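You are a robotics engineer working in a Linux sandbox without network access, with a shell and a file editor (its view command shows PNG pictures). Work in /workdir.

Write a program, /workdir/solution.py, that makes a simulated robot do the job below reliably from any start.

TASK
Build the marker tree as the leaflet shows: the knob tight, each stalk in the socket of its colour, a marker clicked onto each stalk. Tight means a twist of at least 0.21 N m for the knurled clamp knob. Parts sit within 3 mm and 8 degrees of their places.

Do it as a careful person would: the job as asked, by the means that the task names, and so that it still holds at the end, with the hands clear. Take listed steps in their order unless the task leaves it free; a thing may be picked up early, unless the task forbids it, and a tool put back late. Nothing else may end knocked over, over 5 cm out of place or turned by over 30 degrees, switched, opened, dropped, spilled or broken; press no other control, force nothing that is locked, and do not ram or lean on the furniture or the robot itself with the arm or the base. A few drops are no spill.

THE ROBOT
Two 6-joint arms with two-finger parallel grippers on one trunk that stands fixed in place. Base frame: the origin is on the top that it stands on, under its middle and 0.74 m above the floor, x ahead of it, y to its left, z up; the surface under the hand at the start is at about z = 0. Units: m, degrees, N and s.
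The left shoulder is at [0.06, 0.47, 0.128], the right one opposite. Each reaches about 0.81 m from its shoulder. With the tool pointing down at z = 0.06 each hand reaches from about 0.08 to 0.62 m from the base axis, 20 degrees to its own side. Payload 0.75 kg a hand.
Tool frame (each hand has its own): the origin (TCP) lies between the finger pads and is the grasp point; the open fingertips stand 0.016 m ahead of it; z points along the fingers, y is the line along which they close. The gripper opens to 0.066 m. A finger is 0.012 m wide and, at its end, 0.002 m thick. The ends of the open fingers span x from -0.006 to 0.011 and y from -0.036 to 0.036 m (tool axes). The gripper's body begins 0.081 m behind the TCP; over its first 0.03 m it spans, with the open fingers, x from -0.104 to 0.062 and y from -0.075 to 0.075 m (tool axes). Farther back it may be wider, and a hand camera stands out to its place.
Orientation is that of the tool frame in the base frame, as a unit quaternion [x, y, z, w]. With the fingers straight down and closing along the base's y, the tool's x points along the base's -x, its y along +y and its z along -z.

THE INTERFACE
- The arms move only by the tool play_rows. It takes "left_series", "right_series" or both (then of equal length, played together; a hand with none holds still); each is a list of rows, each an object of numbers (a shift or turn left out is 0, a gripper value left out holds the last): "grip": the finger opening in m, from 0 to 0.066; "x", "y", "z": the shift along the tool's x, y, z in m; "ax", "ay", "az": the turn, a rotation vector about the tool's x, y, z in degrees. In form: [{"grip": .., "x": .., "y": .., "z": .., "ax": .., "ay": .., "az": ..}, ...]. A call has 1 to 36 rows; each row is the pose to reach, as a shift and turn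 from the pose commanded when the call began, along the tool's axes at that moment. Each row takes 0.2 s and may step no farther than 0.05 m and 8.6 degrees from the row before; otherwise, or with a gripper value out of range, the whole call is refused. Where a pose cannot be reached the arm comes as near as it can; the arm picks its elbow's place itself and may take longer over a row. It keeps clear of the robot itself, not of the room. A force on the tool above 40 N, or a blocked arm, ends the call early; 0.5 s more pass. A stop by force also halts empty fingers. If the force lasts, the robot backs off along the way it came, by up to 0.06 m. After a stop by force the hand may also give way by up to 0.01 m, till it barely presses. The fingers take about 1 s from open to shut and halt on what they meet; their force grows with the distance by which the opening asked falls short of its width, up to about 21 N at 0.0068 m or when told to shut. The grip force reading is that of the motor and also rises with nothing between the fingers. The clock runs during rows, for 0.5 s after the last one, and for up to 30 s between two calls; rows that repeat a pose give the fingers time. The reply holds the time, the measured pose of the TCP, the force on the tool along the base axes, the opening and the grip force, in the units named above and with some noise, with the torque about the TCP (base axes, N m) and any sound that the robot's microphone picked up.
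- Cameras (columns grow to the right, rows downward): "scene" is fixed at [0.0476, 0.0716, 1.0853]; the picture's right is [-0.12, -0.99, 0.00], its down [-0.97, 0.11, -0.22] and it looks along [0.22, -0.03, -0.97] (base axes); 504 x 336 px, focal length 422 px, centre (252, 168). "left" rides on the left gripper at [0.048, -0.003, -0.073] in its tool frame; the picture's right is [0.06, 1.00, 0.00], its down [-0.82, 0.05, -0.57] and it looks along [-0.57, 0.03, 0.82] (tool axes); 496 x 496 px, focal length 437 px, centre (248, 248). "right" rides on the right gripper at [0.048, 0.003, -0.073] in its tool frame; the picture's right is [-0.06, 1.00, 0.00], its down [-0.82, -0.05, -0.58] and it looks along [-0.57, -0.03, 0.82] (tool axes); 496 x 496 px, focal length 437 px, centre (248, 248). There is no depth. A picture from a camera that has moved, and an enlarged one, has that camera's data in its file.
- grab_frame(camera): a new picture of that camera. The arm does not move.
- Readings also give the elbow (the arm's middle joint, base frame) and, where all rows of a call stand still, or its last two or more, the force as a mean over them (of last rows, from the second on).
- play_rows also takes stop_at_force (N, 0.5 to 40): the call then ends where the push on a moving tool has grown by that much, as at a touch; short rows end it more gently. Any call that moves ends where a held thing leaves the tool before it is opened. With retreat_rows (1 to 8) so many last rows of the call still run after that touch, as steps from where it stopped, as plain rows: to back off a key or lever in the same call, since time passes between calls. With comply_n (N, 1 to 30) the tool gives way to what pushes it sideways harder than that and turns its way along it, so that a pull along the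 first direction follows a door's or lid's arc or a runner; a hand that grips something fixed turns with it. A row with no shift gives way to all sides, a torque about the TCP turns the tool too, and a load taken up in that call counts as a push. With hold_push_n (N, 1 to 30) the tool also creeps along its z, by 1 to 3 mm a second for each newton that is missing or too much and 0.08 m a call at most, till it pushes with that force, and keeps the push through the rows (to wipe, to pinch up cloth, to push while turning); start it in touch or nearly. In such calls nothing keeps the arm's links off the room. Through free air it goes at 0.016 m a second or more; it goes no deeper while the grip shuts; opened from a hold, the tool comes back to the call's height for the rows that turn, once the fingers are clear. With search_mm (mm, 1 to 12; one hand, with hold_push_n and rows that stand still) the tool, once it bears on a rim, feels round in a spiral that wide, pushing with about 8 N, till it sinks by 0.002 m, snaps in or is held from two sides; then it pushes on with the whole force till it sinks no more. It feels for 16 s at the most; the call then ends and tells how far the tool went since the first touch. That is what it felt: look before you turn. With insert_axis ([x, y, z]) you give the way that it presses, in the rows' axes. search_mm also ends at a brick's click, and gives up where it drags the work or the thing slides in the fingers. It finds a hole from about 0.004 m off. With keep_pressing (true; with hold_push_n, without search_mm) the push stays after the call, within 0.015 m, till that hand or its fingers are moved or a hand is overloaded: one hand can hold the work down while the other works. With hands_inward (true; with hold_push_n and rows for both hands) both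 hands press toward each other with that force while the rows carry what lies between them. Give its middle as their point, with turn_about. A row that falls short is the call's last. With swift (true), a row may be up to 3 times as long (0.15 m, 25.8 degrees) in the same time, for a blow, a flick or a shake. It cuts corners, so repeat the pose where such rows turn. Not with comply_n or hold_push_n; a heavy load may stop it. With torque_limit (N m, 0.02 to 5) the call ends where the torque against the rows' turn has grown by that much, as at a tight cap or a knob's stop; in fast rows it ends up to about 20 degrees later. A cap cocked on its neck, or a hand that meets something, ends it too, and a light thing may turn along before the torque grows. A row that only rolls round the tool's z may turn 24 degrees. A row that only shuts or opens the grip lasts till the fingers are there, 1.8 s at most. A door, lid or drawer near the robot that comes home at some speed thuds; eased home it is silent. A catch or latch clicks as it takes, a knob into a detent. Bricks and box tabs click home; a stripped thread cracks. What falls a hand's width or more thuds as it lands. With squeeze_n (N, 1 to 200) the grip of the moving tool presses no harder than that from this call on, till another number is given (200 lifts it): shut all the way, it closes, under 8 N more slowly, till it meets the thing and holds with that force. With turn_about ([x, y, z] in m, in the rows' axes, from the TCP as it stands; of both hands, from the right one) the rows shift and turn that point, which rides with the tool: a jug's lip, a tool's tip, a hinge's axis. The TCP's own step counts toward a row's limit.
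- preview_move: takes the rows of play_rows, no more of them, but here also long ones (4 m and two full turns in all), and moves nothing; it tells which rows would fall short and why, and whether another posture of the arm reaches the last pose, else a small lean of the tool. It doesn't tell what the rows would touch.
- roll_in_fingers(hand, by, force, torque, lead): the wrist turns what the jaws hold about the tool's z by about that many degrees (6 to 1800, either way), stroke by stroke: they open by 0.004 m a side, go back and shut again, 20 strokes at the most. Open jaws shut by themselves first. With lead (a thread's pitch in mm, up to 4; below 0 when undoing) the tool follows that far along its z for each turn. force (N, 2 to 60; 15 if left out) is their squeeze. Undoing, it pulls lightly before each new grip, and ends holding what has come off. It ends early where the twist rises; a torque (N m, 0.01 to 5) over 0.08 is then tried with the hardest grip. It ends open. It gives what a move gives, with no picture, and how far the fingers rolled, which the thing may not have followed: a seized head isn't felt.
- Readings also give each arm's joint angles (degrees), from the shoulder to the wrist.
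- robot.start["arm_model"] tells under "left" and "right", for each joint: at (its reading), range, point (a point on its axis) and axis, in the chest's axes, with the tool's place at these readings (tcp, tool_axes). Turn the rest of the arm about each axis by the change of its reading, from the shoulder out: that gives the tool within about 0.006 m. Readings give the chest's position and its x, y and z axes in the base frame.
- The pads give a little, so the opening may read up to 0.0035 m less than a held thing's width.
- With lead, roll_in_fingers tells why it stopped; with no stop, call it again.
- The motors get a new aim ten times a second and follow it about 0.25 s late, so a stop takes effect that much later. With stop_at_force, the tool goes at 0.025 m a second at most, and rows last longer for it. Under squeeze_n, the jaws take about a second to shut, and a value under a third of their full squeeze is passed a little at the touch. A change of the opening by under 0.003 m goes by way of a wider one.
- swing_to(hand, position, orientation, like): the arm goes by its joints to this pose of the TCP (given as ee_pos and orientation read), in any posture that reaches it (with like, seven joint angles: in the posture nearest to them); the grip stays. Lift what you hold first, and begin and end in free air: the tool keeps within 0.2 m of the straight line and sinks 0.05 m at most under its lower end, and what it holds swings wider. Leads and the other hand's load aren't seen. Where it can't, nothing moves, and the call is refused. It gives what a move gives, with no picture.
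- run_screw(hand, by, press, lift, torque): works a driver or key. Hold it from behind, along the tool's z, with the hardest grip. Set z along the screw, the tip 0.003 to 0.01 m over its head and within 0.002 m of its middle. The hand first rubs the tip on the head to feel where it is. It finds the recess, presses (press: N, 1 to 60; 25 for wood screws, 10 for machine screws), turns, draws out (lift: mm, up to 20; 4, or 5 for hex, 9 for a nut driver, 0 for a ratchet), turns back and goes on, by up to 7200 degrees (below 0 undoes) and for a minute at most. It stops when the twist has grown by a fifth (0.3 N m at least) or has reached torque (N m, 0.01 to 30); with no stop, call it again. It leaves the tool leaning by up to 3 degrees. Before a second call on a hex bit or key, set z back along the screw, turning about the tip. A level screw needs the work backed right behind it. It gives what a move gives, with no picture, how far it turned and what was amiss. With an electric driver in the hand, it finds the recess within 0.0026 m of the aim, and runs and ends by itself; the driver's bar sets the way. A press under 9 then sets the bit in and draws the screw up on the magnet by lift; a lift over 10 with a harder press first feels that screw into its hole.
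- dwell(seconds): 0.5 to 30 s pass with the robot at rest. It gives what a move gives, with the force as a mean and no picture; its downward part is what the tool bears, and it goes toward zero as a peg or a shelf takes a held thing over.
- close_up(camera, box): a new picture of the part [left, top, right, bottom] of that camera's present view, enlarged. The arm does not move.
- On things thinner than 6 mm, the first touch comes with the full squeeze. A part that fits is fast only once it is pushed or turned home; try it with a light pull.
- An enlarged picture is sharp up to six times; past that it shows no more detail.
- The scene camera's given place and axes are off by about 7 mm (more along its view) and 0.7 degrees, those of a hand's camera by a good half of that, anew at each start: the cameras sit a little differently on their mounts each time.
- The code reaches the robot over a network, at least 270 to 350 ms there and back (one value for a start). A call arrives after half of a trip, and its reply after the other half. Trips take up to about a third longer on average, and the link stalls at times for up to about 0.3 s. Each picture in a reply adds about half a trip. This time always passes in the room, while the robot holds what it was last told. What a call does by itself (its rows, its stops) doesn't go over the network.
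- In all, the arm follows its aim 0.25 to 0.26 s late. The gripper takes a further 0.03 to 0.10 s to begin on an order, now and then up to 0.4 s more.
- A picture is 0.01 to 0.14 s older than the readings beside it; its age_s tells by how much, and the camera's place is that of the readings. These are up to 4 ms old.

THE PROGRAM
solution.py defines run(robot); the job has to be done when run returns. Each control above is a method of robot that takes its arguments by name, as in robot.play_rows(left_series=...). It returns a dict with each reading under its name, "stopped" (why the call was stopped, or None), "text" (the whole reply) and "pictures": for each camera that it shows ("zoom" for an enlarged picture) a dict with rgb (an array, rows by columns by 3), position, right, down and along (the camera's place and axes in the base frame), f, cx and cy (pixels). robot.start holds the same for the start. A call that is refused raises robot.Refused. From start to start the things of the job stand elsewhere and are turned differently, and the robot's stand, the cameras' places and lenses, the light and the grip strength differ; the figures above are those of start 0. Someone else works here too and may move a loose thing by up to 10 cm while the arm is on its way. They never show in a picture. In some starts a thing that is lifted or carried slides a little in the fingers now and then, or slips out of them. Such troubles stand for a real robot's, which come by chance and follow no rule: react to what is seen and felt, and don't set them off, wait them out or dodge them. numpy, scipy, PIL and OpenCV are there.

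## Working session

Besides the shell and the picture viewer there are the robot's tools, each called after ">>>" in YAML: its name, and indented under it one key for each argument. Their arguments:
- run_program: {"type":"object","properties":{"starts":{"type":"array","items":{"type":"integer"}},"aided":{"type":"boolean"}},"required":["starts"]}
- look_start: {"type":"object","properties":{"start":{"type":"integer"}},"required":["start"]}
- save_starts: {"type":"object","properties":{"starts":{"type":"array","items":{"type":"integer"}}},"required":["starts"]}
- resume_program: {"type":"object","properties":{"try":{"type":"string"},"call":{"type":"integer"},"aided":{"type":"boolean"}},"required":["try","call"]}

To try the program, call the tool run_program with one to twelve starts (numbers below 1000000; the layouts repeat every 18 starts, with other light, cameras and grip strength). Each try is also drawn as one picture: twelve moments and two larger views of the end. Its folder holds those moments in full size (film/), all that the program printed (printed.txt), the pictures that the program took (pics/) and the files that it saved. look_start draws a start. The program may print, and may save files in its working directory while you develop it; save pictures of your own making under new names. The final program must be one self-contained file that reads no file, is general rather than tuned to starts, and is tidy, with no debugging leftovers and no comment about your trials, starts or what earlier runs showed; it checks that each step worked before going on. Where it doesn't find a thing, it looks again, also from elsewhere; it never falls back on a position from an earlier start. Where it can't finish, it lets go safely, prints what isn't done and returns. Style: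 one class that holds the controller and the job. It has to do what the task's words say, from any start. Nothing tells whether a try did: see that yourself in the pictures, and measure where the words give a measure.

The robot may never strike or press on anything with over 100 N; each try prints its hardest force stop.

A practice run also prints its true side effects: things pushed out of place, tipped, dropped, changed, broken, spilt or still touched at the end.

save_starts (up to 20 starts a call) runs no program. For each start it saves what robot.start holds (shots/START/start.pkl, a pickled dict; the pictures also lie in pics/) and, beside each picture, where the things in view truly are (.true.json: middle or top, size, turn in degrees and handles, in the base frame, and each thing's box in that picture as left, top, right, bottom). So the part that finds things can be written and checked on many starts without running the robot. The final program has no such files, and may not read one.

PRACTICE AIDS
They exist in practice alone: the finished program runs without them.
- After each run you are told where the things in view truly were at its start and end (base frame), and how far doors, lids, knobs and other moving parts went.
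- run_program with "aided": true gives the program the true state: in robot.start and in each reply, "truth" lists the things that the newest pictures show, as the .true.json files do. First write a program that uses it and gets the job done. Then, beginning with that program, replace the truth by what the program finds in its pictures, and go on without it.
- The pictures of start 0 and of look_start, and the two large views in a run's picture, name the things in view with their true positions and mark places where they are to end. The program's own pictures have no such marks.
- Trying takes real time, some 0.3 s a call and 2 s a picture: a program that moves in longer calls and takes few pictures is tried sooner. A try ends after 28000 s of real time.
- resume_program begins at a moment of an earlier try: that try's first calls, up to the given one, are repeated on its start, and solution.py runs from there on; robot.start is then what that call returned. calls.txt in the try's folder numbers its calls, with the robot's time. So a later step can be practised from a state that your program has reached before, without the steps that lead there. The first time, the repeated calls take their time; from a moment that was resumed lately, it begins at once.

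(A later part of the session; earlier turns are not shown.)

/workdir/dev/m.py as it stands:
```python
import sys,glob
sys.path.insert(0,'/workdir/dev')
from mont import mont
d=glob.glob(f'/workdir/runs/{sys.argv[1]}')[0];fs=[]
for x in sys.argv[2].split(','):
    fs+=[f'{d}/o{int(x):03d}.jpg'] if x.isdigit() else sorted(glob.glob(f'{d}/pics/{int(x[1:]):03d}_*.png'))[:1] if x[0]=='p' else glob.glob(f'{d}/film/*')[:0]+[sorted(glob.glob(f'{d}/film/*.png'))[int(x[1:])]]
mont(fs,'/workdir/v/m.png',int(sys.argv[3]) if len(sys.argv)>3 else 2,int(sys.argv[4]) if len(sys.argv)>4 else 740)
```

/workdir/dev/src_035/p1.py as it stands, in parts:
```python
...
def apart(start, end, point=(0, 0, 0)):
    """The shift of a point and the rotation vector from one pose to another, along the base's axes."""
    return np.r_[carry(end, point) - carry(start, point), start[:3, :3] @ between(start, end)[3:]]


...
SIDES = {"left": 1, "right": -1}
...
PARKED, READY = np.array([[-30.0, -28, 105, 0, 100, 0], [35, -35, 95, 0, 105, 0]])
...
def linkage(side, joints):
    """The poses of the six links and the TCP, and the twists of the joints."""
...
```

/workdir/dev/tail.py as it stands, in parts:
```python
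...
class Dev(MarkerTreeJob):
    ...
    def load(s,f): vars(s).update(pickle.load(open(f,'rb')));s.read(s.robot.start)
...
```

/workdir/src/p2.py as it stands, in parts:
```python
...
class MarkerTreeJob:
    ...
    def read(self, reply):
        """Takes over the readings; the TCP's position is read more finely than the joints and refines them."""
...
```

```bash
cd /workdir; grep -nE "FAIL|STEP|PLAN" runs/036_start229/dev.txt | cut -c1-150 | tail -52 | head -24; echo; grep -nE "FAIL|STEP|PLAN" runs/036_start232/dev.txt | cut -c1-150 | sed -n 14,34p
```

```text
808:[451 t987 r1836] FAIL the third marker rests otherwise than it seemed
810:[453 t993 r1839] STEP a marker on the red stalk
812:[453 t993 r1842] PLAN fourth marker right 1.6 tilt 15 [ 301.1 -157.9    0.1]
861:[479 t1038 r1907] STEP a marker on the yellow stalk
863:[479 t1038 r1909] PLAN second marker right 2.6 tilt 25 [ 399.6 -172.7   -0.4]
910:[506 t1091 r1972] STEP a marker on the blue stalk
912:[506 t1091 r1973] PLAN third marker left 4.9 tilt 35 [ 352.1 -171.8   -0.5]
958:[533 t1150 r2036] STEP a marker on the green stalk
960:[533 t1150 r2036] PLAN first marker right 4.3 tilt 35 [ 218.5 -377.2   -0.4]
970:[542 t1172 r2054] FAIL the fingers missed the first marker
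972:[544 t1177 r2057] STEP a marker on the green stalk
974:[544 t1177 r2057] PLAN first marker right 4.3 tilt 35 [ 217.8 -377.5   -0.4]
981:[552 t1191 r2070] FAIL the fingers missed the first marker
983:[554 t1196 r2073] STEP inspect
1004:[558 t1210 r2089] STEP a marker on the green stalk
1006:[558 t1210 r2090] PLAN first marker right 4.4 tilt 35 [ 217.7 -377.8   -0.4]
1015:[567 t1233 r2109] FAIL the fingers missed the first marker
1017:[569 t1239 r2114] STEP a marker on the green stalk
1019:[569 t1239 r2114] PLAN first marker right 4.4 tilt 35 [ 217.5 -377.5   -0.3]
1026:[578 t1261 r2133] FAIL the fingers missed the first marker
1028:[580 t1266 r2137] STEP inspect
1048:[584 t1280 r2152] STEP a marker on the green stalk
1050:[584 t1280 r2152] PLAN first marker right 4.5 tilt 35 [ 217.4 -377.5   -0.4]
1057:[593 t1306 r2173] FAIL the fingers missed the first marker

394:[242 t583 r1226] STEP the yellow stalk in its socket
445:[262 t621 r1298] STEP the blue stalk in its socket
447:[262 t621 r1300] PLAN blue right 6.9 tilt 35 [ 212.8 -250.2    6.4]
469:[278 t658 r1341] FAIL the blue stalk is held up on its way down
471:[279 t658 r1343] STEP the blue stalk in its socket
480:[283 t664 r1351] FAIL the blue stalk is held up on its way down
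482:[284 t664 r1354] STEP the blue stalk in its socket
491:[288 t669 r1361] FAIL the blue stalk is held up on its way down
493:[289 t669 r1364] STEP the blue stalk in its socket
502:[293 t674 r1373] FAIL the blue stalk is held up on its way down
504:[294 t674 r1375] STEP the blue stalk in its socket
513:[298 t680 r1382] FAIL the blue stalk is held up on its way down
515:[299 t680 r1384] STEP the blue stalk in its socket
524:[303 t685 r1391] FAIL the blue stalk is held up on its way down
526:[304 t685 r1394] STEP the blue stalk in its socket
536:[312 t704 r1429] FAIL the blue stalk has to be taken anew
539:[314 t708 r1431] STEP the green stalk in its socket
541:[314 t708 r1433] PLAN green left 5.3 tilt 25 [213.1 -92.4   6.3]
548:[319 t722 r1451] FAIL there is no clear way for the arm
552:[324 t736 r1461] STEP the green stalk in its socket
554:[324 t736 r1466] PLAN green left 5.8 tilt 25 [212.9 -92.7   6.3]
```

View /workdir/runs/036_start229/film.png

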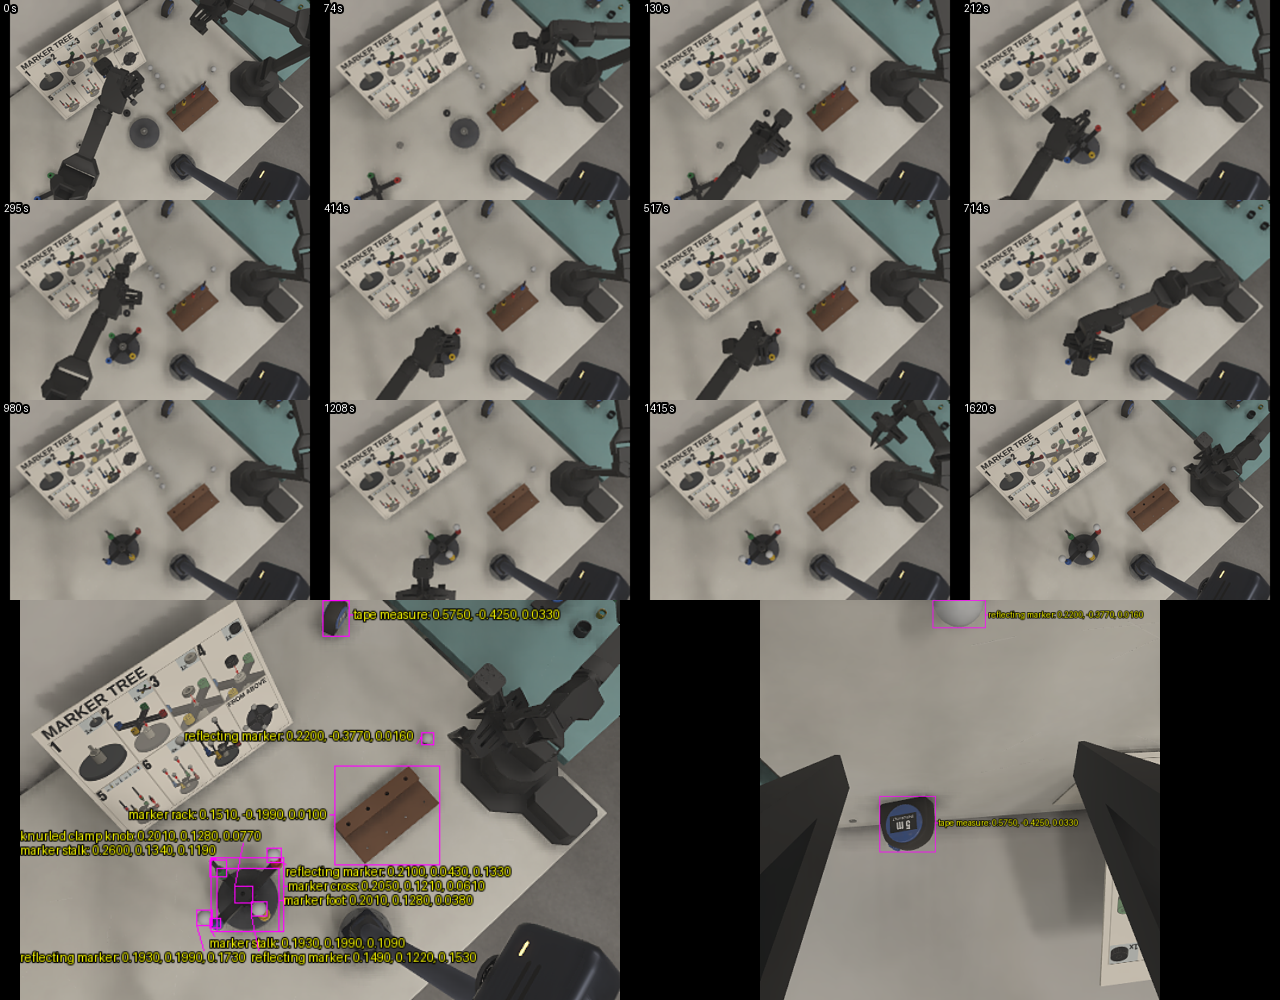

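```bash
cd /workdir; sed -n 958,982p runs/036_start229/dev.txt | cut -c1-420; echo ...; tail -22 runs/036_start229/dev.txt | cut -c1-300; echo; sed -n 447,481p runs/036_start232/dev.txt | grep -v " see " | cut -c1-420
```

```text
[533 t1150 r2036] STEP a marker on the green stalk
[533 t1150 r2036] MARK 533
[533 t1150 r2036] PLAN first marker right 4.3 tilt 35 [ 218.5 -377.2   -0.4]
[534 t1158 r2040] move l 1 q [-30. -28. 105.   0. 100.   0.] err [-0.12 -0.24 -0.05  0.29 -0.14 -0.1 ] [ 0.2 -0.5  1.2]
[535 t1163 r2045] move r 1 q [ -27.5  -27.4  147.3   34.    77.9 -122.6] err [-0.01  0.1  -0.07  0.68  0.09  0.4 ] [1.6 1.4 1.3]
[537 t1165 r2047]   see r first marker True sup 0.98 chi 12 [-2.1 -2.6 -0.2 -0.2  0.1  0.2] [ 217.9 -377.5   -0.4]
[538 t1167 r2049] play_rows  right hand out of reach, approached as far as the arm can: row 3 (row 3: the arm would meet the robot's body; short by 0.003 m and 0.0 degrees)
[538 t1167 r2049] move r 1 q [ -15.9  -20.8  156.3   41.6   59.7 -124.4] err [-0.98  0.18 -0.08  0.03  0.31 -0.85] [ 0.8 -2.2  0.2]
[539 t1167 r2050]   see r first marker True sup 0.98 chi 2 [-0.1 -0.1  0.7 -0.  -0.   0. ] [ 217.8 -377.5   -0.4]
[540 t1169 r2051] play_rows  right hand out of reach, approached as far as the arm can: row 2 (row 2: the arm would meet the robot's body; short by 0.009 m and 0.0 degrees)
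[540 t1169 r2051] move r 3 q [ -10.9  -16.5  158.6   46.7   52.6 -126.6] err [-6.02 -4.13 -2.08 -4.86  7.08  1.4 ] [  0.3 -15.8  19.3]
[541 t1169 r2052]   see r first marker True sup 0.97 chi 0 [ 0.1 -0.1  0.  -0.  -0.  -0. ] [ 217.8 -377.5   -0.4]
[542 t1172 r2054] FAIL the fingers missed the first marker
[544 t1177 r2057] move r 5 q [ -24.8  -25.9  151.2   35.8   71.9 -123.8] err [-5.12 -1.47 -3.43 -1.5   6.71 -0.67] [  0.5 -13.9  21.6]
[544 t1177 r2057] STEP a marker on the green stalk
[544 t1177 r2057] MARK 544
[544 t1177 r2057] PLAN first marker right 4.3 tilt 35 [ 217.8 -377.5   -0.4]
[545 t1180 r2059] move r 1 q [  -7.2   -6.7  128.5   23.5   85.4 -142.8] err [-3.19 -1.64 -2.62 -0.61  5.16 -1.21] [  0.5 -12.8  21.3]
[547 t1182 r2062]   see r first marker True sup 0.96 chi 5 [-1.3 -0.7 -0.7 -0.   0.1  0.1] [ 217.6 -377.6   -0.4]
[548 t1185 r2064] move r 1 q [  -1.5   -3.9  139.6   27.4   70.9 -144.1] err [-4.2  -3.29 -1.49 -2.16  5.77 -0.98] [ -1.2 -16.5  20.8]
[549 t1185 r2065]   see r first marker True sup 0.96 chi 2 [-0.7  0.2 -0.1  0.  -0.   0. ] [ 217.6 -377.6   -0.4]
[550 t1189 r2067] move r 5 q [   1.    -1.9  143.    29.6   65.3 -145.1] err [-3.57 -3.68 -1.13 -2.5   5.94 -0.18] [ -2.2 -13.7  20.5]
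[551 t1189 r2068]   see r first marker True sup 0.98 chi 1 [-0.1  0.2  0.2 -0.  -0.   0. ] [ 217.6 -377.6   -0.4]
[552 t1191 r2070] FAIL the fingers missed the first marker
[554 t1196 r2073] move r 5 q [  -6.4   -7.8  135.2   24.2   80.7 -144.1] err [-3.65 -2.32 -2.38 -1.04  5.19 -0.91] [  1.5 -13.8  21.2]
...
[686 t1597 r2416]   see l blue True sup 0.91 chi 0 [-0. -0. -0. -0. -0.  0.] [188.7 200.9  55.7]
[686 t1597 r2416]   see l green True sup 0.86 chi 0 [-0.  0.  0. -0.  0.  0.] [257.  135.3  55.6]
[686 t1597 r2417]   see l knob True sup 0.80 chi 2 [-0.   0.  -0.1 -0.   0.  -0. ] [196.8 129.1  69.2]
[686 t1597 r2417]   see l washer False sup 0.17 chi 0 [ 0. -0.  0. -0. -0. -0.] [196.7 128.6  60.6]
[686 t1597 r2417]   see l second marker True sup 0.92 chi 1 [ 0.   0.1  0.1 -0.  -0.   0. ] [144.7 122.3 137.8]
[686 t1597 r2417]   see l third marker True sup 0.91 chi 0 [-0.   0.   0.1 -0.  -0.1  0.1] [188.5 200.2 159.1]
[686 t1597 r2417]   see l fourth marker True sup 0.83 chi 0 [-0.  -0.1 -0.  -0.1  0.1 -0. ] [206.6  43.  116.9]
[686 t1597 r2418]   see l cross True sup 0.84 chi 0 [-0. -0.  0. -0.  0. -0.] [196.7 128.9  50. ]
[686 t1597 r2418]   see l green True sup 0.86 chi 0 [-0.  0. -0. -0.  0.  0.] [257.  135.3  55.6]
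[686 t1597 r2418]   see l foot True sup 0.85 chi 0 [ 0. -0. -0. -0.  0. -0.] [196.8 129.4   0.8]
[686 t1597 r2418]   see l blue True sup 0.92 chi 0 [-0.  0. -0. -0. -0.  0.] [188.7 200.9  55.7]
[686 t1597 r2419] STEP a marker on the green stalk
[686 t1597 r2419] MARK 686
[686 t1597 r2419] PLAN first marker right 7.0 tilt 35 [ 215.5 -377.5   -0.2]
[687 t1607 r2426] move l 1 q [-30. -28. 105.   0. 100.   0.] err [ 0.64  0.12 -0.19  0.04  0.07  0.5 ] [ 1.7 -1.9  0.5]
[688 t1612 r2429] play_rows  right hand out of reach, approached as far as the arm can: row 20 (row 20: the arm would meet the robot's body; short by 0.01 m and 2.0 degrees)
[688 t1612 r2429] move r 1 q [ 81.1 -43.5 165.6 -38.5  57.9 109.4] err [ 18.66 -21.61 -10.     5.13  28.68  -8.37] [-23.8 -11.7  80.6]
[690 t1613 r2431]   see r first marker True sup 1.00 chi 13 [ 0.6  2.6  1.9  0.2 -0.1  0.1] [ 215.4 -377.3   -0.2]
[690 t1613 r2437] FAIL a call was refused: row 29 steps farther than a row can; nothing moved
[691 t1619 r2439] left offsets [-0.   0.1 -0.2 -0.8  2.2 -0.3] sag [ 0.    0.01 -0.12  0.87  0.54  0.  ] cam [ 2.8  0.6 -1.5  0.2  0.1  0.1] lag [ 0.22  0.08  0.46 -0.23 -0.18  0.25 -0.06 -0.23 -0.18 -0.27 -0.01 -0.14]
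[691 t1619 r2439] right offsets [ 0.8  0.7 -0.4 -2.6  1.6 -5.3] sag [ 0.    0.01  0.01 -0.12  0.13  0.  ] cam [ 0.1 -5.7  7.7 -0.3 -0.1  0.1] lag [-1.01 -2.98 -1.93 -0.26  4.32 -1.46  1.37  2.48  0.24  2.38  3.12  1.92]
[691 t1619 r2439] foot:[196.7 129.3   0.8] cross:[196.6 128.8  50. ] washer:[196.6 128.5  60.6] knob:[196.8 129.   69.2] rack:[ 148.7 -197.5   -0.3] leaflet:[440.2  26.7  10.6] red:[206.2  44.   55.7] yellow:[145.  123.   55.6] blue:[188.6 200.8  55.7] green:[256.9 135.2  55.6] first marker:[ 215.4 

[262 t621 r1300] PLAN blue right 6.9 tilt 35 [ 212.8 -250.2    6.4]
[263 t632 r1307] move r 3 q [  29.8    6.7  108.3   20.8   91.7 -142.4] err [ 0.16  0.17  0.51  0.54 -0.72  0.33] [-1.5  2.1 -3. ]
[266 t636 r1313] move r 1 q [  36.     7.8  119.3   23.2   78.5 -142.2] err [ 0.19 -0.41  0.11  0.08 -0.41  0.07] [0.1 1.3 1. ]
[268 t639 r1317] move r 3 q [  37.5    9.1  122.4   24.6   74.3 -143.3] err [ 0.21 -0.34  0.11 -0.05 -0.19  0.48] [-0.4  0.6  0.9]
[270 t642 r1321] steer [-1.6 -0.2 -4.9  0.1  0.4  0.3] -> [-1.3 -1.2  0.3 -0.  -0.1  0.1]
[271 t643 r1321] steer [-1.3 -1.2  0.3 -0.  -0.1  0.1] -> [ 1.  -0.1 -0.3 -0.3 -0.2 -0.3]
[272 t645 r1323] GRASP open 13.6 [ 1.4 -0.8 -0.4 -0.1  0.1  0.3]
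[273 t648 r1326] move r 6 q [  37.8    5.6  121.5   24.5   78.3 -141.4] err [ 0.06 -0.23 -0.04  0.25 -0.36  0.31] [0.8 1.8 0.9]
[275 t656 r1335] move r 3 q [69.1 54.1 24.4 -7.  69.   7.1] err [  0.     5.97 -10.63   0.12   4.9   -0.74] [ 2.   4.7 -6.5]
[277 t658 r1339] play_rows  right hand out of reach, approached as far as the arm can: row 4 (row 4: the arm is stretched; short by 0.004 m and 0.0 degrees)
[277 t658 r1339] move r 2 q [69.4 50.6 36.1 -7.8 60.6  8.4] err [ -0.36   8.92 -21.59   1.03  12.88  -2.02] [ 5.5  5.4 21. ]
[278 t658 r1341] LINED False [ 4.3  5.3 51.  -0.4  0.3  0.6] open 13.6 lead 24.2
[278 t658 r1341] FAIL the blue stalk is held up on its way down
[279 t658 r1343] STEP the blue stalk in its socket
[279 t658 r1343] MARK 279
[280 t661 r1345] play_rows  right hand out of reach, approached as far as the arm can: row 2 (row 2: the arm is stretched; short by 0.005 m and 0.0 degrees)
[280 t661 r1345] move r 1 q [69.4 51.6 29.5 -7.6 66.   7.9] err [ -0.35   7.08 -14.88   0.82   7.87  -1.52] [4.5 4.2 4.8]
[282 t664 r1349] play_rows  right hand out of reach, approached as far as the arm can: row 2 (row 2: the arm is stretched; short by 0.004 m and 0.0 degrees)
[282 t664 r1349] move r 3 q [69.4 50.2 36.8 -7.9 60.1  8.5] err [ -0.37   8.52 -23.75   1.18  14.17  -1.99] [ 5.2  5.2 38.3]
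[283 t664 r1351] LINED False [ 4.3  5.9 68.5  0.9 -0.1  0.5] open 13.6 lead 41.2
[283 t664 r1351] FAIL the blue stalk is held up on its way down
```

```bash
cd /workdir; sed -n 536,580p runs/036_start232/dev.txt | grep -v " see " | cut -c1-330; echo; grep -nE "FAIL|PLAN|find . fourth" runs/036_start234/dev.txt | cut -c1-150 | grep -v False | head -50
```

```text
[312 t704 r1429] FAIL the blue stalk has to be taken anew
[314 t708 r1431] play_rows  right hand out of reach, approached as far as the arm can: row 1 (row 1: the arm is stretched; short by 0.003 m and 0.0 degrees)
[314 t708 r1431] move r 5 q [66.  42.2 31.1 -6.2 76.2  5.2] err [ -0.71  12.07 -15.99   0.48   3.81  -1.18] [ 16.8  21.  -36. ]
[314 t708 r1431] STEP the green stalk in its socket
[314 t708 r1431] MARK 314
[314 t708 r1433] PLAN green left 5.3 tilt 25 [213.1 -92.4   6.3]
[315 t710 r1435] play_rows  right hand out of reach, approached as far as the arm can: row 2 (row 2: the arm is stretched; short by 0.006 m and 0.0 degrees)
[316 t712 r1436] play_rows  right hand out of reach, approached as far as the arm can: row 2 (row 2: the arm is stretched; short by 0.012 m and 2.0 degrees)
[316 t712 r1436] move r 1 q [-30. -28. 105.   0. 100.   0.] err [ 94.99  82.71 -90.2   -5.5  -20.51   3.8 ] [ 111.4  700.5 -102. ]
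[317 t720 r1445] play_rows  left hand out of reach, approached as far as the arm can: row 26 (row 26: the arm would meet the other arm; short by 0.018 m and 3.0 degrees)
[317 t720 r1445] move l 4 q [ 72.5  23.   79.    5.7  54.2 -25.1] err [ -4.41 -25.51   3.07  -0.94   5.82   3.48] [ 13.4  83.7 196.9]
[319 t722 r1451] FAIL there is no clear way for the arm
[321 t730 r1456] move l 5 q [ 66.8  -6.4  79.6   5.6  66.4 -22.1] err [ -9.6  -18.84  -8.82   4.52  10.68   0.1 ] [-20.6 137.7 161.4]
[323 t732 r1459] play_rows  right hand out of reach, approached as far as the arm can: row 1 (row 1: the arm is stretched; short by 0.016 m and 2.0 degrees)
[324 t736 r1461] move r 5 q [65.1 44.7 26.4 -5.6 77.8  4. ] err [ 6.31  4.14 -0.34 -0.91 -4.15 -1.2 ] [-56.3  44.8 -36.8]
[324 t736 r1461] STEP the green stalk in its socket
[324 t736 r1461] MARK 324
[324 t736 r1466] PLAN green left 5.8 tilt 25 [212.9 -92.7   6.3]
[326 t747 r1473] move r 1 q [-30. -28. 105.   0. 100.   0.] err [15.19  0.28  7.2  -2.81 -9.39  7.4 ] [ 33.   39.4 -37.5]
[327 t749 r1475] play_rows  left hand out of reach, approached as far as the arm can: row 8 (row 8: joint 5 at its end (1 is at the shoulder); short by 0.017 m and 1.0 degrees)
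[327 t749 r1475] move l 1 q [ 80.7  22.8  79.5 -14.2  54.3  21.4] err [-157.68  -49.71  -25.48  146.36   71.45  -52.92] [-32.  410.7 495.7]
[330 t757 r1490] play_rows  left hand out of reach, approached as far as the arm can: row 4 (row 4: the arm is stretched; short by 0.01 m and 1.0 degrees)
[331 t758 r1491] play_rows  left hand out of reach, approached as far as the arm can: row 2 (row 2: the arm is stretched; short by 0.016 m and 2.0 degrees)
[332 t760 r1492] play_rows  left hand out of reach, approached as far as the arm can: row 2 (row 2: the arm is stretched; short by 0.023 m and 4.0 degrees)
[332 t760 r1492] move l 3 q [ 79.6  31.6  77.4 -14.3  47.   21.3] err [-130.8   -31.5   -64.29  128.2    66.35  -31.23] [ 15.4 483.4 583.6]
[334 t762 r1496] play_rows  left hand out of reach, approached as far as the arm can: row 1 (row 1: the arm is stretched; short by 0.02 m and 3.0 degrees)
[335 t763 r1497] play_rows  left hand out of reach, approached as far as the arm can: row 2 (row 2: the arm is stretched; short by 0.02 m and 2.0 degrees)
[337 t777 r1507] move l 71 q [ 79.2  35.1  75.8 -14.4  45.   21.3] err [ -0.65 -17.75  -6.09   1.46  12.09  -6.22] [  4.5  23.6 200.4]
[339 t779 r1510] FAIL the fingers missed the green stalk
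[341 t785 r1514] move l 5 q [ 79.4  12.7  69.4 -13.   62.5  15.3] err [  0.38  -5.41 -27.67   0.46  20.28  -7.1 ] [-12.2  65.6 194.7]
[343 t790 r1517] move r 5 q [-14.5 -26.8 102.3  -2.8  99.1   7.7] err [13.62  2.35  5.07 -2.84 -8.84  6.5 ] [ 33.7  42.7 -33.7]
[343 t790 r1517] STEP the green stalk in its socket
[343 t790 r1517] MARK 343
[343 t790 r1521] PLAN green right 6.0 tilt 25 [212.6 -92.9   6.3]
[344 t794 r1524] play_rows  left hand out of reach, approached as far as the arm can: row 4 (row 4: the arm is stretched; short by 0.018 m and 1.0 degrees)
[345 t795 r1525] play_rows  left hand out of reach, approached as far as the arm can: row 1 (row 1: the arm is stretched; short by 0.004 m and 0.0 degrees)
[345 t795 r1525] move l 1 q [-30. -28. 105.   0. 100.   0.] err [109.73  43.82 -90.02 -13.29  -2.96   3.9 ] [ -61.6 -538.6  249.2]
[346 t804 r1536] move r 3 q [ 87.    7.6 102.  -29.8  71.3  93.4] err [ 3.69  4.31  4.06 -3.33 -9.3   0.85] [-22.6  18.7 -46.6]
[349 t809 r1542] move r 1 q [ 81.9  13.6 106.8 -31.2  59.6  93.5] err [ 3.16  5.19  3.03 -3.87 -7.91  0.26] [-20.2  11.6 -47.5]

34:[20 t61 r208]   find r fourth marker True [ 436.6 -116.5   -0.2] tilt 0 sup 0.82
100:[35 t112 r571] PLAN cross left 33.1 tilt 0 [191.  265.6  -0.2]
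144:[65 t205 r680] PLAN washer right 4.0 tilt 0 [371.9 -15.3  -0.4]
193:[100 t271 r772] PLAN knob left 3.1 tilt 0 [402.8  43.9  -0.2]
238:[131 t332 r859] PLAN knob right 2.0 tilt 0 [245.9 -56.   76.3]
301:[194 t495 r1095] PLAN red right 2.1 tilt 0 [ 397.6 -348.2    5.7]
353:[224 t555 r1176] PLAN yellow right 3.2 tilt 0 [ 376.1 -301.1    5.9]
405:[253 t610 r1262] PLAN blue right 4.7 tilt 15 [ 420.2 -395.7    6. ]
456:[282 t667 r1340] PLAN green right 6.1 tilt 25 [ 353.1 -254.2    6.6]
496:[311 t724 r1432] PLAN fourth marker right 1.4 tilt 15 [ 437.9 -116.    -0.1]
505:[316 t740 r1458] FAIL the fourth marker is not where it was
509:[318 t749 r1468] PLAN second marker right 1.5 tilt 15 [ 333.1 -174.4    0. ]
557:[348 t800 r1540] PLAN first marker right 1.6 tilt 15 [ 230.3 -250.6   -0.2]
602:[373 t846 r1610] PLAN third marker right 2.4 tilt 15 [ 271.1 -175.7   -0. ]
665:[406 t929 r1725]   find r fourth marker True [356.  -71.4  -0.1] tilt 0 sup 0.66
666:[406 t929 r1726] PLAN fourth marker left 5.1 tilt 45 [356.  -71.4  -0.1]
672:[410 t948 r1746] FAIL the fourth marker is not where it was
1034:[522 t1420 r2301] FAIL the fourth marker is nowhere to be seen
1369:[621 t1818 r2758]   find r fourth marker True [376.6 -75.8   6.8] tilt 74 sup 0.69
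1371:[632 t1829 r2778] PLAN fourth marker right 21.6 tilt 120 [376.6 -75.8   6.8]
1376:[636 t1850 r2794] FAIL the fourth marker is not where it was
1736:[746 t2305 r3302] FAIL the fourth marker is nowhere to be seen
2089:[851 t2721 r3761]   find r fourth marker True [360.3 -73.3   0.1] tilt 0 sup 0.80
2090:[851 t2721 r3762] PLAN fourth marker left 7.2 tilt 45 [360.3 -73.3   0.1]
2096:[855 t2740 r3779] FAIL the fourth marker is not where it was
2152:[880 t2813 r3857]   find l fourth marker True [341.6 -54.2   6.7] tilt 73 sup 0.74
2220:[914 t2922 r4003]   find l fourth marker True [ 386.9 -117.1    6.8] tilt 74 sup 0.69
2221:[914 t2922 r4003] FAIL no hand can bring the fourth marker to its seat
2248:[919 t2939 r4021] PLAN fourth marker right 3.6 tilt 35 [ 386.9 -117.1    6.8]
2253:[922 t2953 r4035] FAIL the fourth marker is not where it was
2568:[1020 t3345 r4478]   find r fourth marker True [376.7 -76.2   6.8] tilt 74 sup 0.72
2570:[1031 t3357 r4500] PLAN fourth marker right 23.5 tilt 120 [376.7 -76.2   6.8]
2575:[1035 t3380 r4516] FAIL the fourth marker is not where it was
2954:[1148 t3839 r5033] FAIL the fourth marker is nowhere to be seen
```

```bash
cd /workdir; for d in runs/027_* runs/031_* runs/033_* runs/036_*; do n=$(grep -c "out of reach, app" $d/dev.txt); if [ $n -gt 0 ]; then echo $d $n; grep -m1 -A1 "out of reach, app" $d/dev.txt | cut -c1-230; fi; done; echo; cat runs/0{27,31,36}_*/dev.txt | grep -E "\] (play_rows|swing_to) " | sed -E 's/^\[[^]]*\] //; s/[0-9.]+/N/g' | cut -c1-150 | sort | uniq -c | sort -rn | head -20; sed -n 660,676p runs/036_start234/dev.txt | cut -c1-170; sed -n 2089,2098p runs/036_start234/dev.txt | cut -c1-170; export PYTHONPATH=$PYTHONPATH:/workdir/dev; python3 dev/m.py 036_start234 406,410,851,855,636,922 3 480
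```

```text
runs/036_start229 7
[538 t1167 r2049] play_rows  right hand out of reach, approached as far as the arm can: row 3 (row 3: the arm would meet the robot's body; short by 0.003 m and 0.0 degrees)
[538 t1167 r2049] move r 1 q [ -15.9  -20.8  156.3   41.6   59.7 -124.4] err [-0.98  0.18 -0.08  0.03  0.31 -0.85] [ 0.8 -2.2  0.2]
runs/036_start232 31
[277 t658 r1339] play_rows  right hand out of reach, approached as far as the arm can: row 4 (row 4: the arm is stretched; short by 0.004 m and 0.0 degrees)
[277 t658 r1339] move r 2 q [69.4 50.6 36.1 -7.8 60.6  8.4] err [ -0.36   8.92 -21.59   1.03  12.88  -2.02] [ 5.5  5.4 21. ]

    137 play_rows  heard: snap
     20 play_rows stopped in row N (left hand): the torque grew by the amount asked; the commanded pose is now the measured one stopped in row N (left hand): 
     17 play_rows  right hand out of reach, approached as far as the arm can: row N (row N: the arm is stretched; short by N m and N degrees)
     16 play_rows stopped in row N (right hand): the torque grew by the amount asked; the commanded pose is now the measured one stopped in row N (right hand)
     12 play_rows  left hand out of reach, approached as far as the arm can: row N (row N: the arm is stretched; short by N m and N degrees)
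      7 play_rows  right hand out of reach, approached as far as the arm can: row N (row N: the arm would meet the robot's body; short by N m and N degrees)
      4 play_rows stopped in row N (left hand): the held thing left the tool; the commanded pose is now the measured one stopped in row N (left hand): the hel
      2 play_rows stopped in row N (right hand): the held thing left the tool; the commanded pose is now the measured one stopped in row N (right hand): the h
      1 play_rows  left hand out of reach, approached as far as the arm can: row N (row N: the arm would meet the other arm; short by N m and N degrees)
      1 play_rows  left hand out of reach, approached as far as the arm can: row N (row N: joint N at its end (N is at the shoulder); short by N m and N degre
      1 play_rows  heard: thud, thud
[404 t918 r1709]   find r fourth marker False
[405 t929 r1716] move r 1 q [ 52.3  28.3  49.8   1.8 102.8  68.8] err [ 0.    0.05  0.14  0.09 -0.07 -0.36] [-0.3  0.2 -1.2]
[406 t929 r1717]   see r right True sup 1.00 chi 0 [ 0.  0. -0. -0.  0.  0.] [355.3 -80.1 224.2]
[406 t929 r1718]   see r rack True sup 0.88 chi 9 [ 1.9  3.   0.6  0.2 -0.2  0.3] [ 357.4 -338.5   -0.3]
[406 t929 r1718]   see r second marker True sup 0.93 chi 22 [-0.3 -2.1 -0.1  0.4  0.   0.3] [328.  -84.6 117.1]
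[406 t929 r1725]   find r fourth marker True [356.  -71.4  -0.1] tilt 0 sup 0.66
[406 t929 r1726] PLAN fourth marker left 5.1 tilt 45 [356.  -71.4  -0.1]
[407 t940 r1733] move r 1 q [-30. -28. 105.   0. 100.   0.] err [ 0.1   0.19  0.28 -0.1  -0.31  0.2 ] [ 0.9 -0.4 -2.1]
[408 t946 r1739] move l 1 q [ 42.6  31.9  80.5  50.7  57.1 -89.2] err [ 0.02 -0.03  0.35  0.38 -0.03  0.2 ] [-1.4  0.2 -1. ]
[410 t948 r1742]   see l fourth marker False sup 0.28 chi 0 [-0.  0.  0. -0.  0. -0.] [356.  -71.4  -0.1]
[410 t948 r1742]   see l fourth marker False sup 0.24 chi 1 [-0.  0.  0. -0.  0. -0.] [356.  -71.4  -0.1]
[410 t948 r1746]   find l fourth marker False
[410 t948 r1746] FAIL the fourth marker is not where it was
[412 t956 r1752] move l 5 q [ 39.2  26.9  82.7  49.8  61.2 -88.8] err [ 0.05  0.02  0.5   0.99 -0.51 -0.35] [-0.9 -1.5 -0.9]
[412 t956 r1752] STEP a marker on the green stalk
[412 t956 r1752] MARK 412
[413 t964 r1758] move l 1 q [-30. -28. 105.   0. 100.   0.] err [ 0.3  -0.41  0.4  -0.2  -0.29 -0.  ] [-0.7 -0.9 -0.5]
[851 t2721 r3761]   find r fourth marker True [360.3 -73.3   0.1] tilt 0 sup 0.80
[851 t2721 r3762] PLAN fourth marker left 7.2 tilt 45 [360.3 -73.3   0.1]
[852 t2732 r3769] move r 1 q [-30. -28. 105.   0. 100.   0.] err [ 0.12  0.3   0.05 -0.09  0.03  0.2 ] [ 0.6 -0.2 -1.4]
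[853 t2739 r3774] move l 1 q [ 42.5  32.2  79.9  51.4  57.3 -88.3] err [ 0.1  -0.01  0.55  0.7   0.19 -0.57] [-3.7 -0.1 -1.6]
[855 t2740 r3776]   see l fourth marker False sup 0.23 chi 6 [ 0.  0.  0.  0. -0.  0.] [360.3 -73.3   0.1]
[855 t2740 r3776]   see l fourth marker False sup 0.22 chi 20 [ 0.  0.  0.  0. -0.  0.] [360.3 -73.3   0.1]
[855 t2740 r3779]   find l fourth marker False
[855 t2740 r3779] FAIL the fourth marker is not where it was
[857 t2748 r3784] move l 5 q [ 39.2  27.2  82.4  51.   61.4 -88.8] err [ 0.39  0.   -0.09  0.42 -0.2   0.3 ] [-2.3 -3.5  1.4]
[857 t2748 r3784] STEP a marker on the green stalk
```

View /workdir/v/m.png

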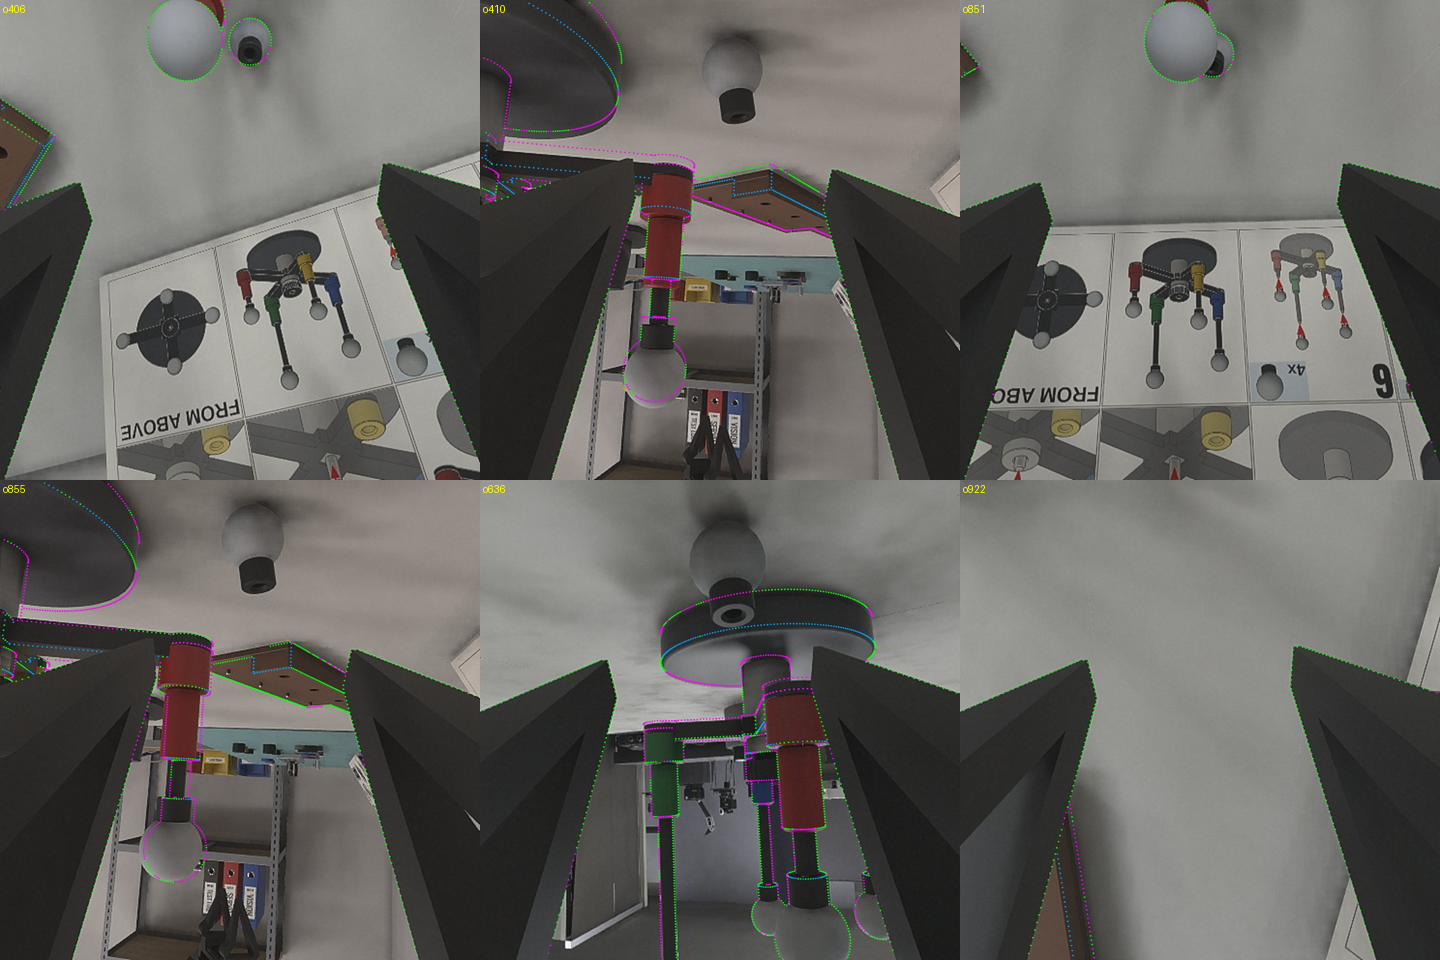

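```bash
cd /workdir; grep -nE "fourth marker" runs/036_start234/dev.txt | head -14 | cut -c1-150; sed -n 494,512p runs/036_start234/dev.txt | cut -c1-150; export PYTHONPATH=$PYTHONPATH:/workdir/dev; ls runs/036_start234/o*.jpg | sed -n '1,400p' | sed 's/.*\/o//; s/.jpg//' | awk '$1>295 && $1<335' | tr '\n' ' '; python3 dev/m.py 036_start234 20,314,316 3 520
```

```text
20:[16 t40 r167]   find r fourth marker False
26:[18 t52 r191]   find r fourth marker False
34:[20 t61 r208]   find r fourth marker True [ 436.6 -116.5   -0.2] tilt 0 sup 0.82
46:[22 t68 r222]   see r fourth marker True sup 0.75 chi 4 [-0.2  0.4  0.5  0.  -0.1  0. ] [ 436.4 -115.1    0.2]
70:[27 t87 r261]   see l fourth marker True sup 0.79 chi 2 [ 0.   0.  -0.2  0.1  0.   0. ] [ 436.5 -115.2   -0.1]
83:[31 t100 r288]   see l fourth marker True sup 0.73 chi 1 [ 0.2 -0.1  0.1 -0.1  0.   0. ] [ 436.9 -116.1   -0.1]
496:[311 t724 r1432] PLAN fourth marker right 1.4 tilt 15 [ 437.9 -116.    -0.1]
498:[314 t736 r1443]   see r fourth marker True sup 0.73 chi 2 [ 0.3  0.8 -0.7  0.1 -0.   0. ] [ 437.9 -115.9   -0.2]
499:[314 t736 r1443]   see r fourth marker True sup 0.81 chi 19 [ 1.3  1.  -2.9 -0.   0.  -0. ] [ 439.2 -114.9   -0.3]
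500:[314 t736 r1444]   find r fourth marker False
502:[316 t740 r1448]   see r fourth marker False sup 0.00 chi 0 [-0.  0. -0.  0.  0.  0.] [ 437.9 -115.9   -0.2]
503:[316 t740 r1449]   see r fourth marker False sup 0.04 chi 4 [-0.  0. -0.  0.  0.  0.] [ 437.9 -115.9   -0.2]
504:[316 t740 r1458]   find r fourth marker False
505:[316 t740 r1458] FAIL the fourth marker is not where it was
[311 t724 r1428] STEP a marker on the red stalk
[311 t724 r1428] MARK 311
[311 t724 r1432] PLAN fourth marker right 1.4 tilt 15 [ 437.9 -116.    -0.1]
[312 t735 r1440] move r 4 q [ 49.   22.7  79.6 -10.5  69.3  48.8] err [ 0.12  0.3  -0.46 -0.2   0.35 -0.02] [ 0.4  0.9 -0. ]
[314 t736 r1443]   see r fourth marker True sup 0.73 chi 2 [ 0.3  0.8 -0.7  0.1 -0.   0. ] [ 437.9 -115.9   -0.2]
[314 t736 r1443]   see r fourth marker True sup 0.81 chi 19 [ 1.3  1.  -2.9 -0.   0.  -0. ] [ 439.2 -114.9   -0.3]
[314 t736 r1444]   find r fourth marker False
[315 t740 r1447] move r 1 q [ 47.4  29.1  82.8 -11.2  59.5  49.4] err [ 0.13  0.15 -0.14  0.11 -0.4   0.28] [ 0.2  2.5 -0.4]
[316 t740 r1448]   see r fourth marker False sup 0.00 chi 0 [-0.  0. -0.  0.  0.  0.] [ 437.9 -115.9   -0.2]
[316 t740 r1449]   see r fourth marker False sup 0.04 chi 4 [-0.  0. -0.  0.  0.  0.] [ 437.9 -115.9   -0.2]
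[316 t740 r1458]   find r fourth marker False
[316 t740 r1458] FAIL the fourth marker is not where it was
[318 t749 r1463] move r 5 q [ 48.5  24.9  81.1 -10.9  65.2  49.3] err [-0.14  0.08  0.56 -0.22 -0.45  0.18] [ 0.5 -2.1 -3.5]
[318 t749 r1463] STEP a marker on the red stalk
[318 t749 r1463] MARK 318
[318 t749 r1468] PLAN second marker right 1.5 tilt 15 [ 333.1 -174.4    0. ]
[319 t756 r1473] move r 3 q [ 38.1   1.9 109.3  15.5  61.1 -61.7] err [ 0.08  0.02  0.12  0.02 -0.04  0.33] [-0.8  0.1 -0.7]
[321 t757 r1475]   see r second marker True sup 0.85 chi 6 [-0.2  2.   0.7  0.2  0.  -0. ] [ 333.1 -174.3    0. ]
[322 t760 r1478] move r 1 q [ 40.4   9.8 113.1  17.3  49.2 -62.9] err [-0.15  0.07 -0.22  0.36  0.06 -0.22] [1.1 0.8 0.8]
297 300 308 311 314 316 321 323 325 330 332 334 
```

View /workdir/v/m.png

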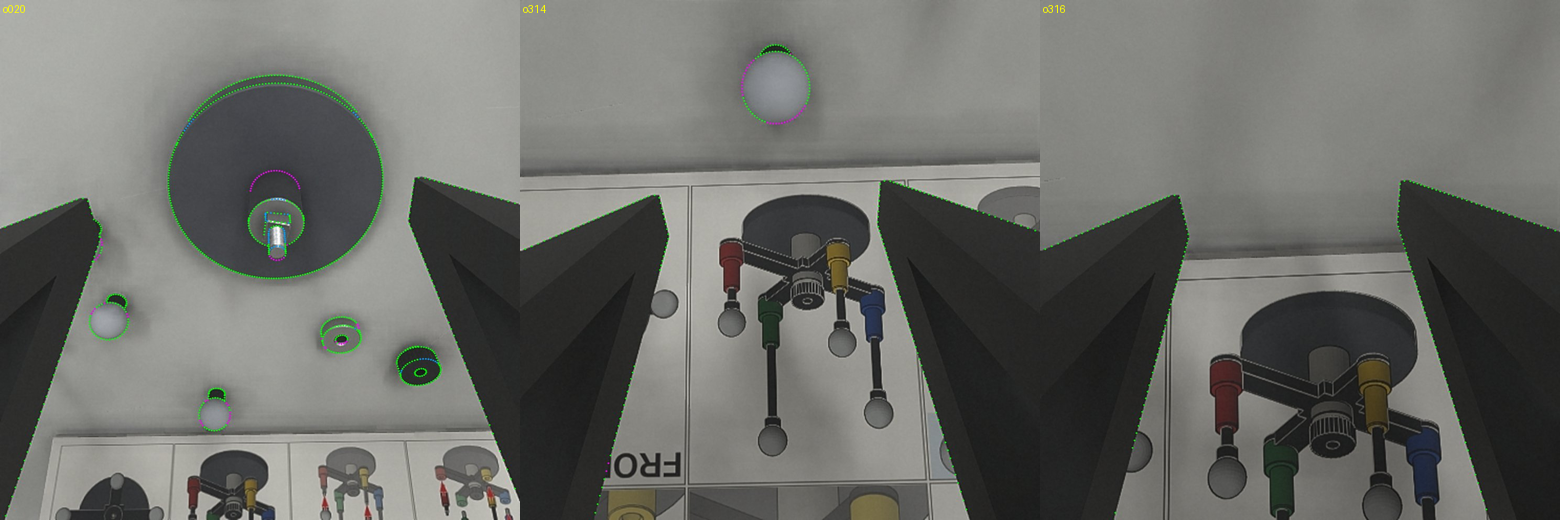

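View /workdir/runs/036_start234/film.png

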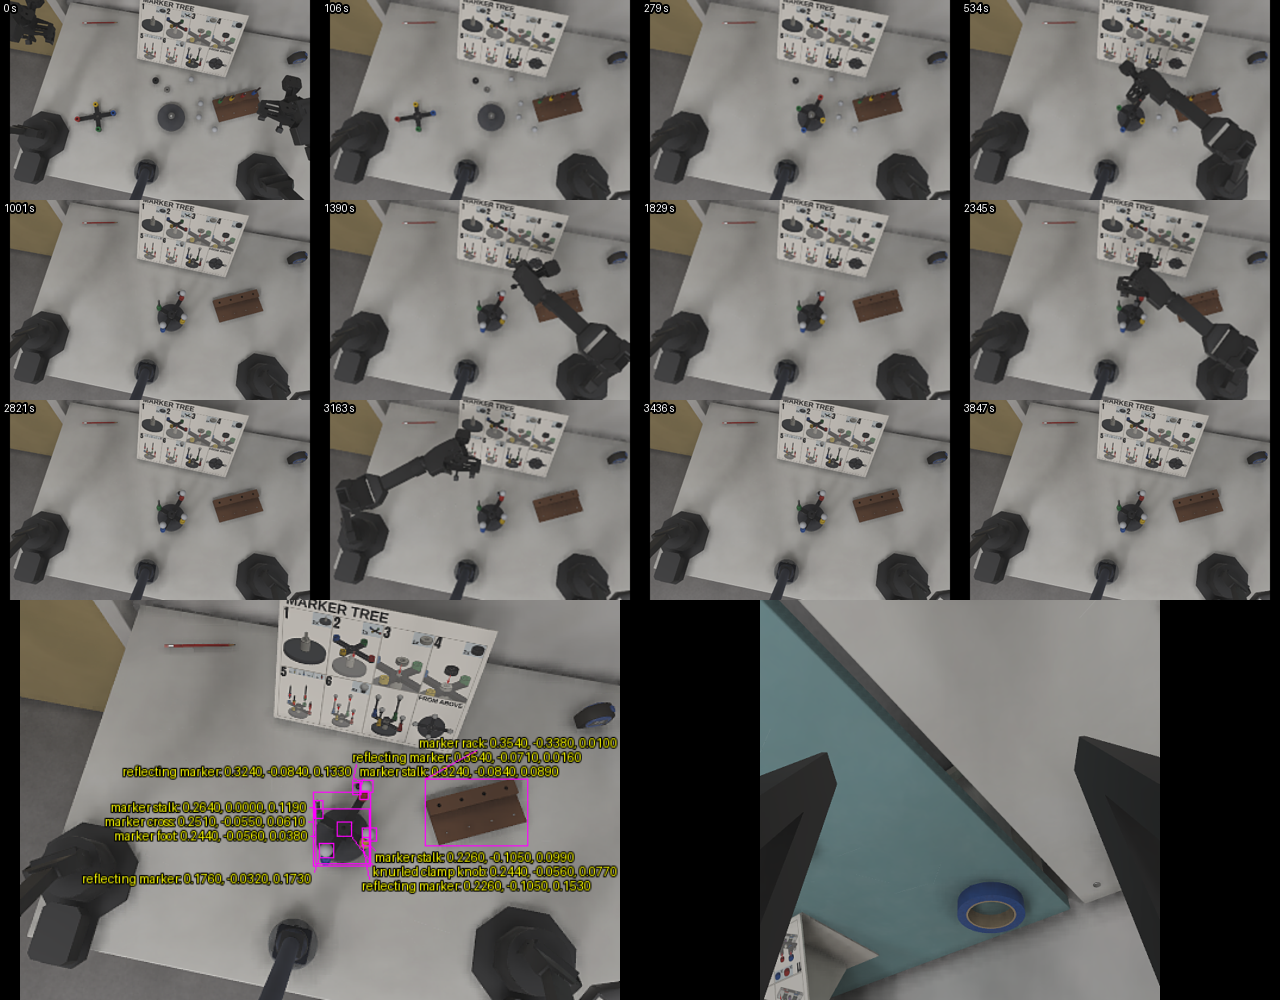

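```bash
cd /workdir; export OMP_NUM_THREADS=1 OPENBLAS_NUM_THREADS=1 PYTHONPATH=$PYTHONPATH:/workdir/dev; cat > /tmp/drift.py <<'E'
import pickle,sys,numpy as np
exec(open('/workdir/src/p1.py').read())
np.set_printoptions(precision=1,suppress=True,linewidth=200)
for r in sys.argv[1:]:
    mv=pickle.load(open(f'/workdir/runs/{r}/moves.pkl','rb'))
    for S in SIDES:
        out=[]
        for i,(side,q0,prev,goal,q,lag,free,pace) in enumerate(mv):
            if side==S and abs(goal-PARKED).max()<.01:
                out.append('%d:%s'%(i,apart(linkage(side,goal).tool,linkage(side,q+lag[0]).tool)))
        print(r,S,*out[:9],sep='\n   ')
E
python3 /tmp/drift.py 036_start232 036_start224; grep -h "not where it was" runs/0{1,2,3}*/printed.txt | sed 's/.*: //' | sort | uniq -c; sed -n '/^def run/,$p' dev/lib.py | head -30
```

```text
036_start232
   left
   0:[1.1 1.5 0.4 0.1 0.1 0. ]
   20:[-0.4 -0.7 -2.2  0.2  0.1 -0.3]
   40:[-0.5  0.9 -2.2 -0.1  0.4  0.2]
   88:[ -58.8 -534.5  251.5  -13.5  -54.8  -90.4]
   105:[  39.5 -480.4  282.4    9.8  -78.2 -136.8]
   114:[-2.9  0.  -2.5  0.   0.5  0.6]
   122:[-0.2  2.2 -3.3 -0.5  0.6 -0.1]
   137:[-0.  -0.2  0.5  0.3  0.  -0.2]
   168:[-2.3  0.3  0.7  0.   0.4 -0.4]
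036_start232
   right
   1:[-2.  -0.4  0.3  0.1  0.   0.2]
   6:[ 0.5 -2.2 -0.7 -0.1  0.   0. ]
   28:[ 3.7  1.6 -1.4  0.2  0.4  0.2]
   78:[ 120.2  694.7 -113.9    4.2  -29.4   88.5]
   82:[ 37.1  35.9 -34.3  -2.    0.3   7.3]
   93:[ 42.1  36.9 -27.9  -2.1  -1.    7.4]
   99:[ 39.8  38.  -27.2  -2.2  -1.    7.5]
   108:[-3.6  0.4 -3.3  0.   0.5 -0.6]
   124:[ 0.5 -2.4  0.4  0.1  0.   0.1]
036_start224
   left
   0:[ 0.2  0.  -1.1 -0.2  0.2 -0.2]
   11:[-0.1 -0.6 -1.4 -0.2  0.1 -0.2]
   28:[-1.4 -0.1 -2.  -0.1  0.3  0. ]
036_start224
   right
   1:[ 0.3 -0.4 -0.6  0.1  0.1  0.2]
   6:[ 0.4  0.4 -0.8  0.   0.   0.2]
   13:[-0.3  0.1 -0.8 -0.1  0.1 -0. ]
   97:[ 0.5 -2.2  5.5 -0.  -0.3 -0.2]
      2     raise Failed(f"the {name} is not where it was")
      6 the blue stalk is not where it was.
     19 the cross is not where it was.
      5 the first marker is not where it was.
      1 the foot is not where it was.
     11 the fourth marker is not where it was.
     13 the green stalk is not where it was.
      3 the knob is not where it was.
      1 the red is not where it was
      3 the red stalk is not where it was.
      1 the second marker is not where it was
      4 the second marker is not where it was.
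      5 the third marker is not where it was.
      3 the washer is not where it was.
      2 the yellow stalk is not where it was.
```

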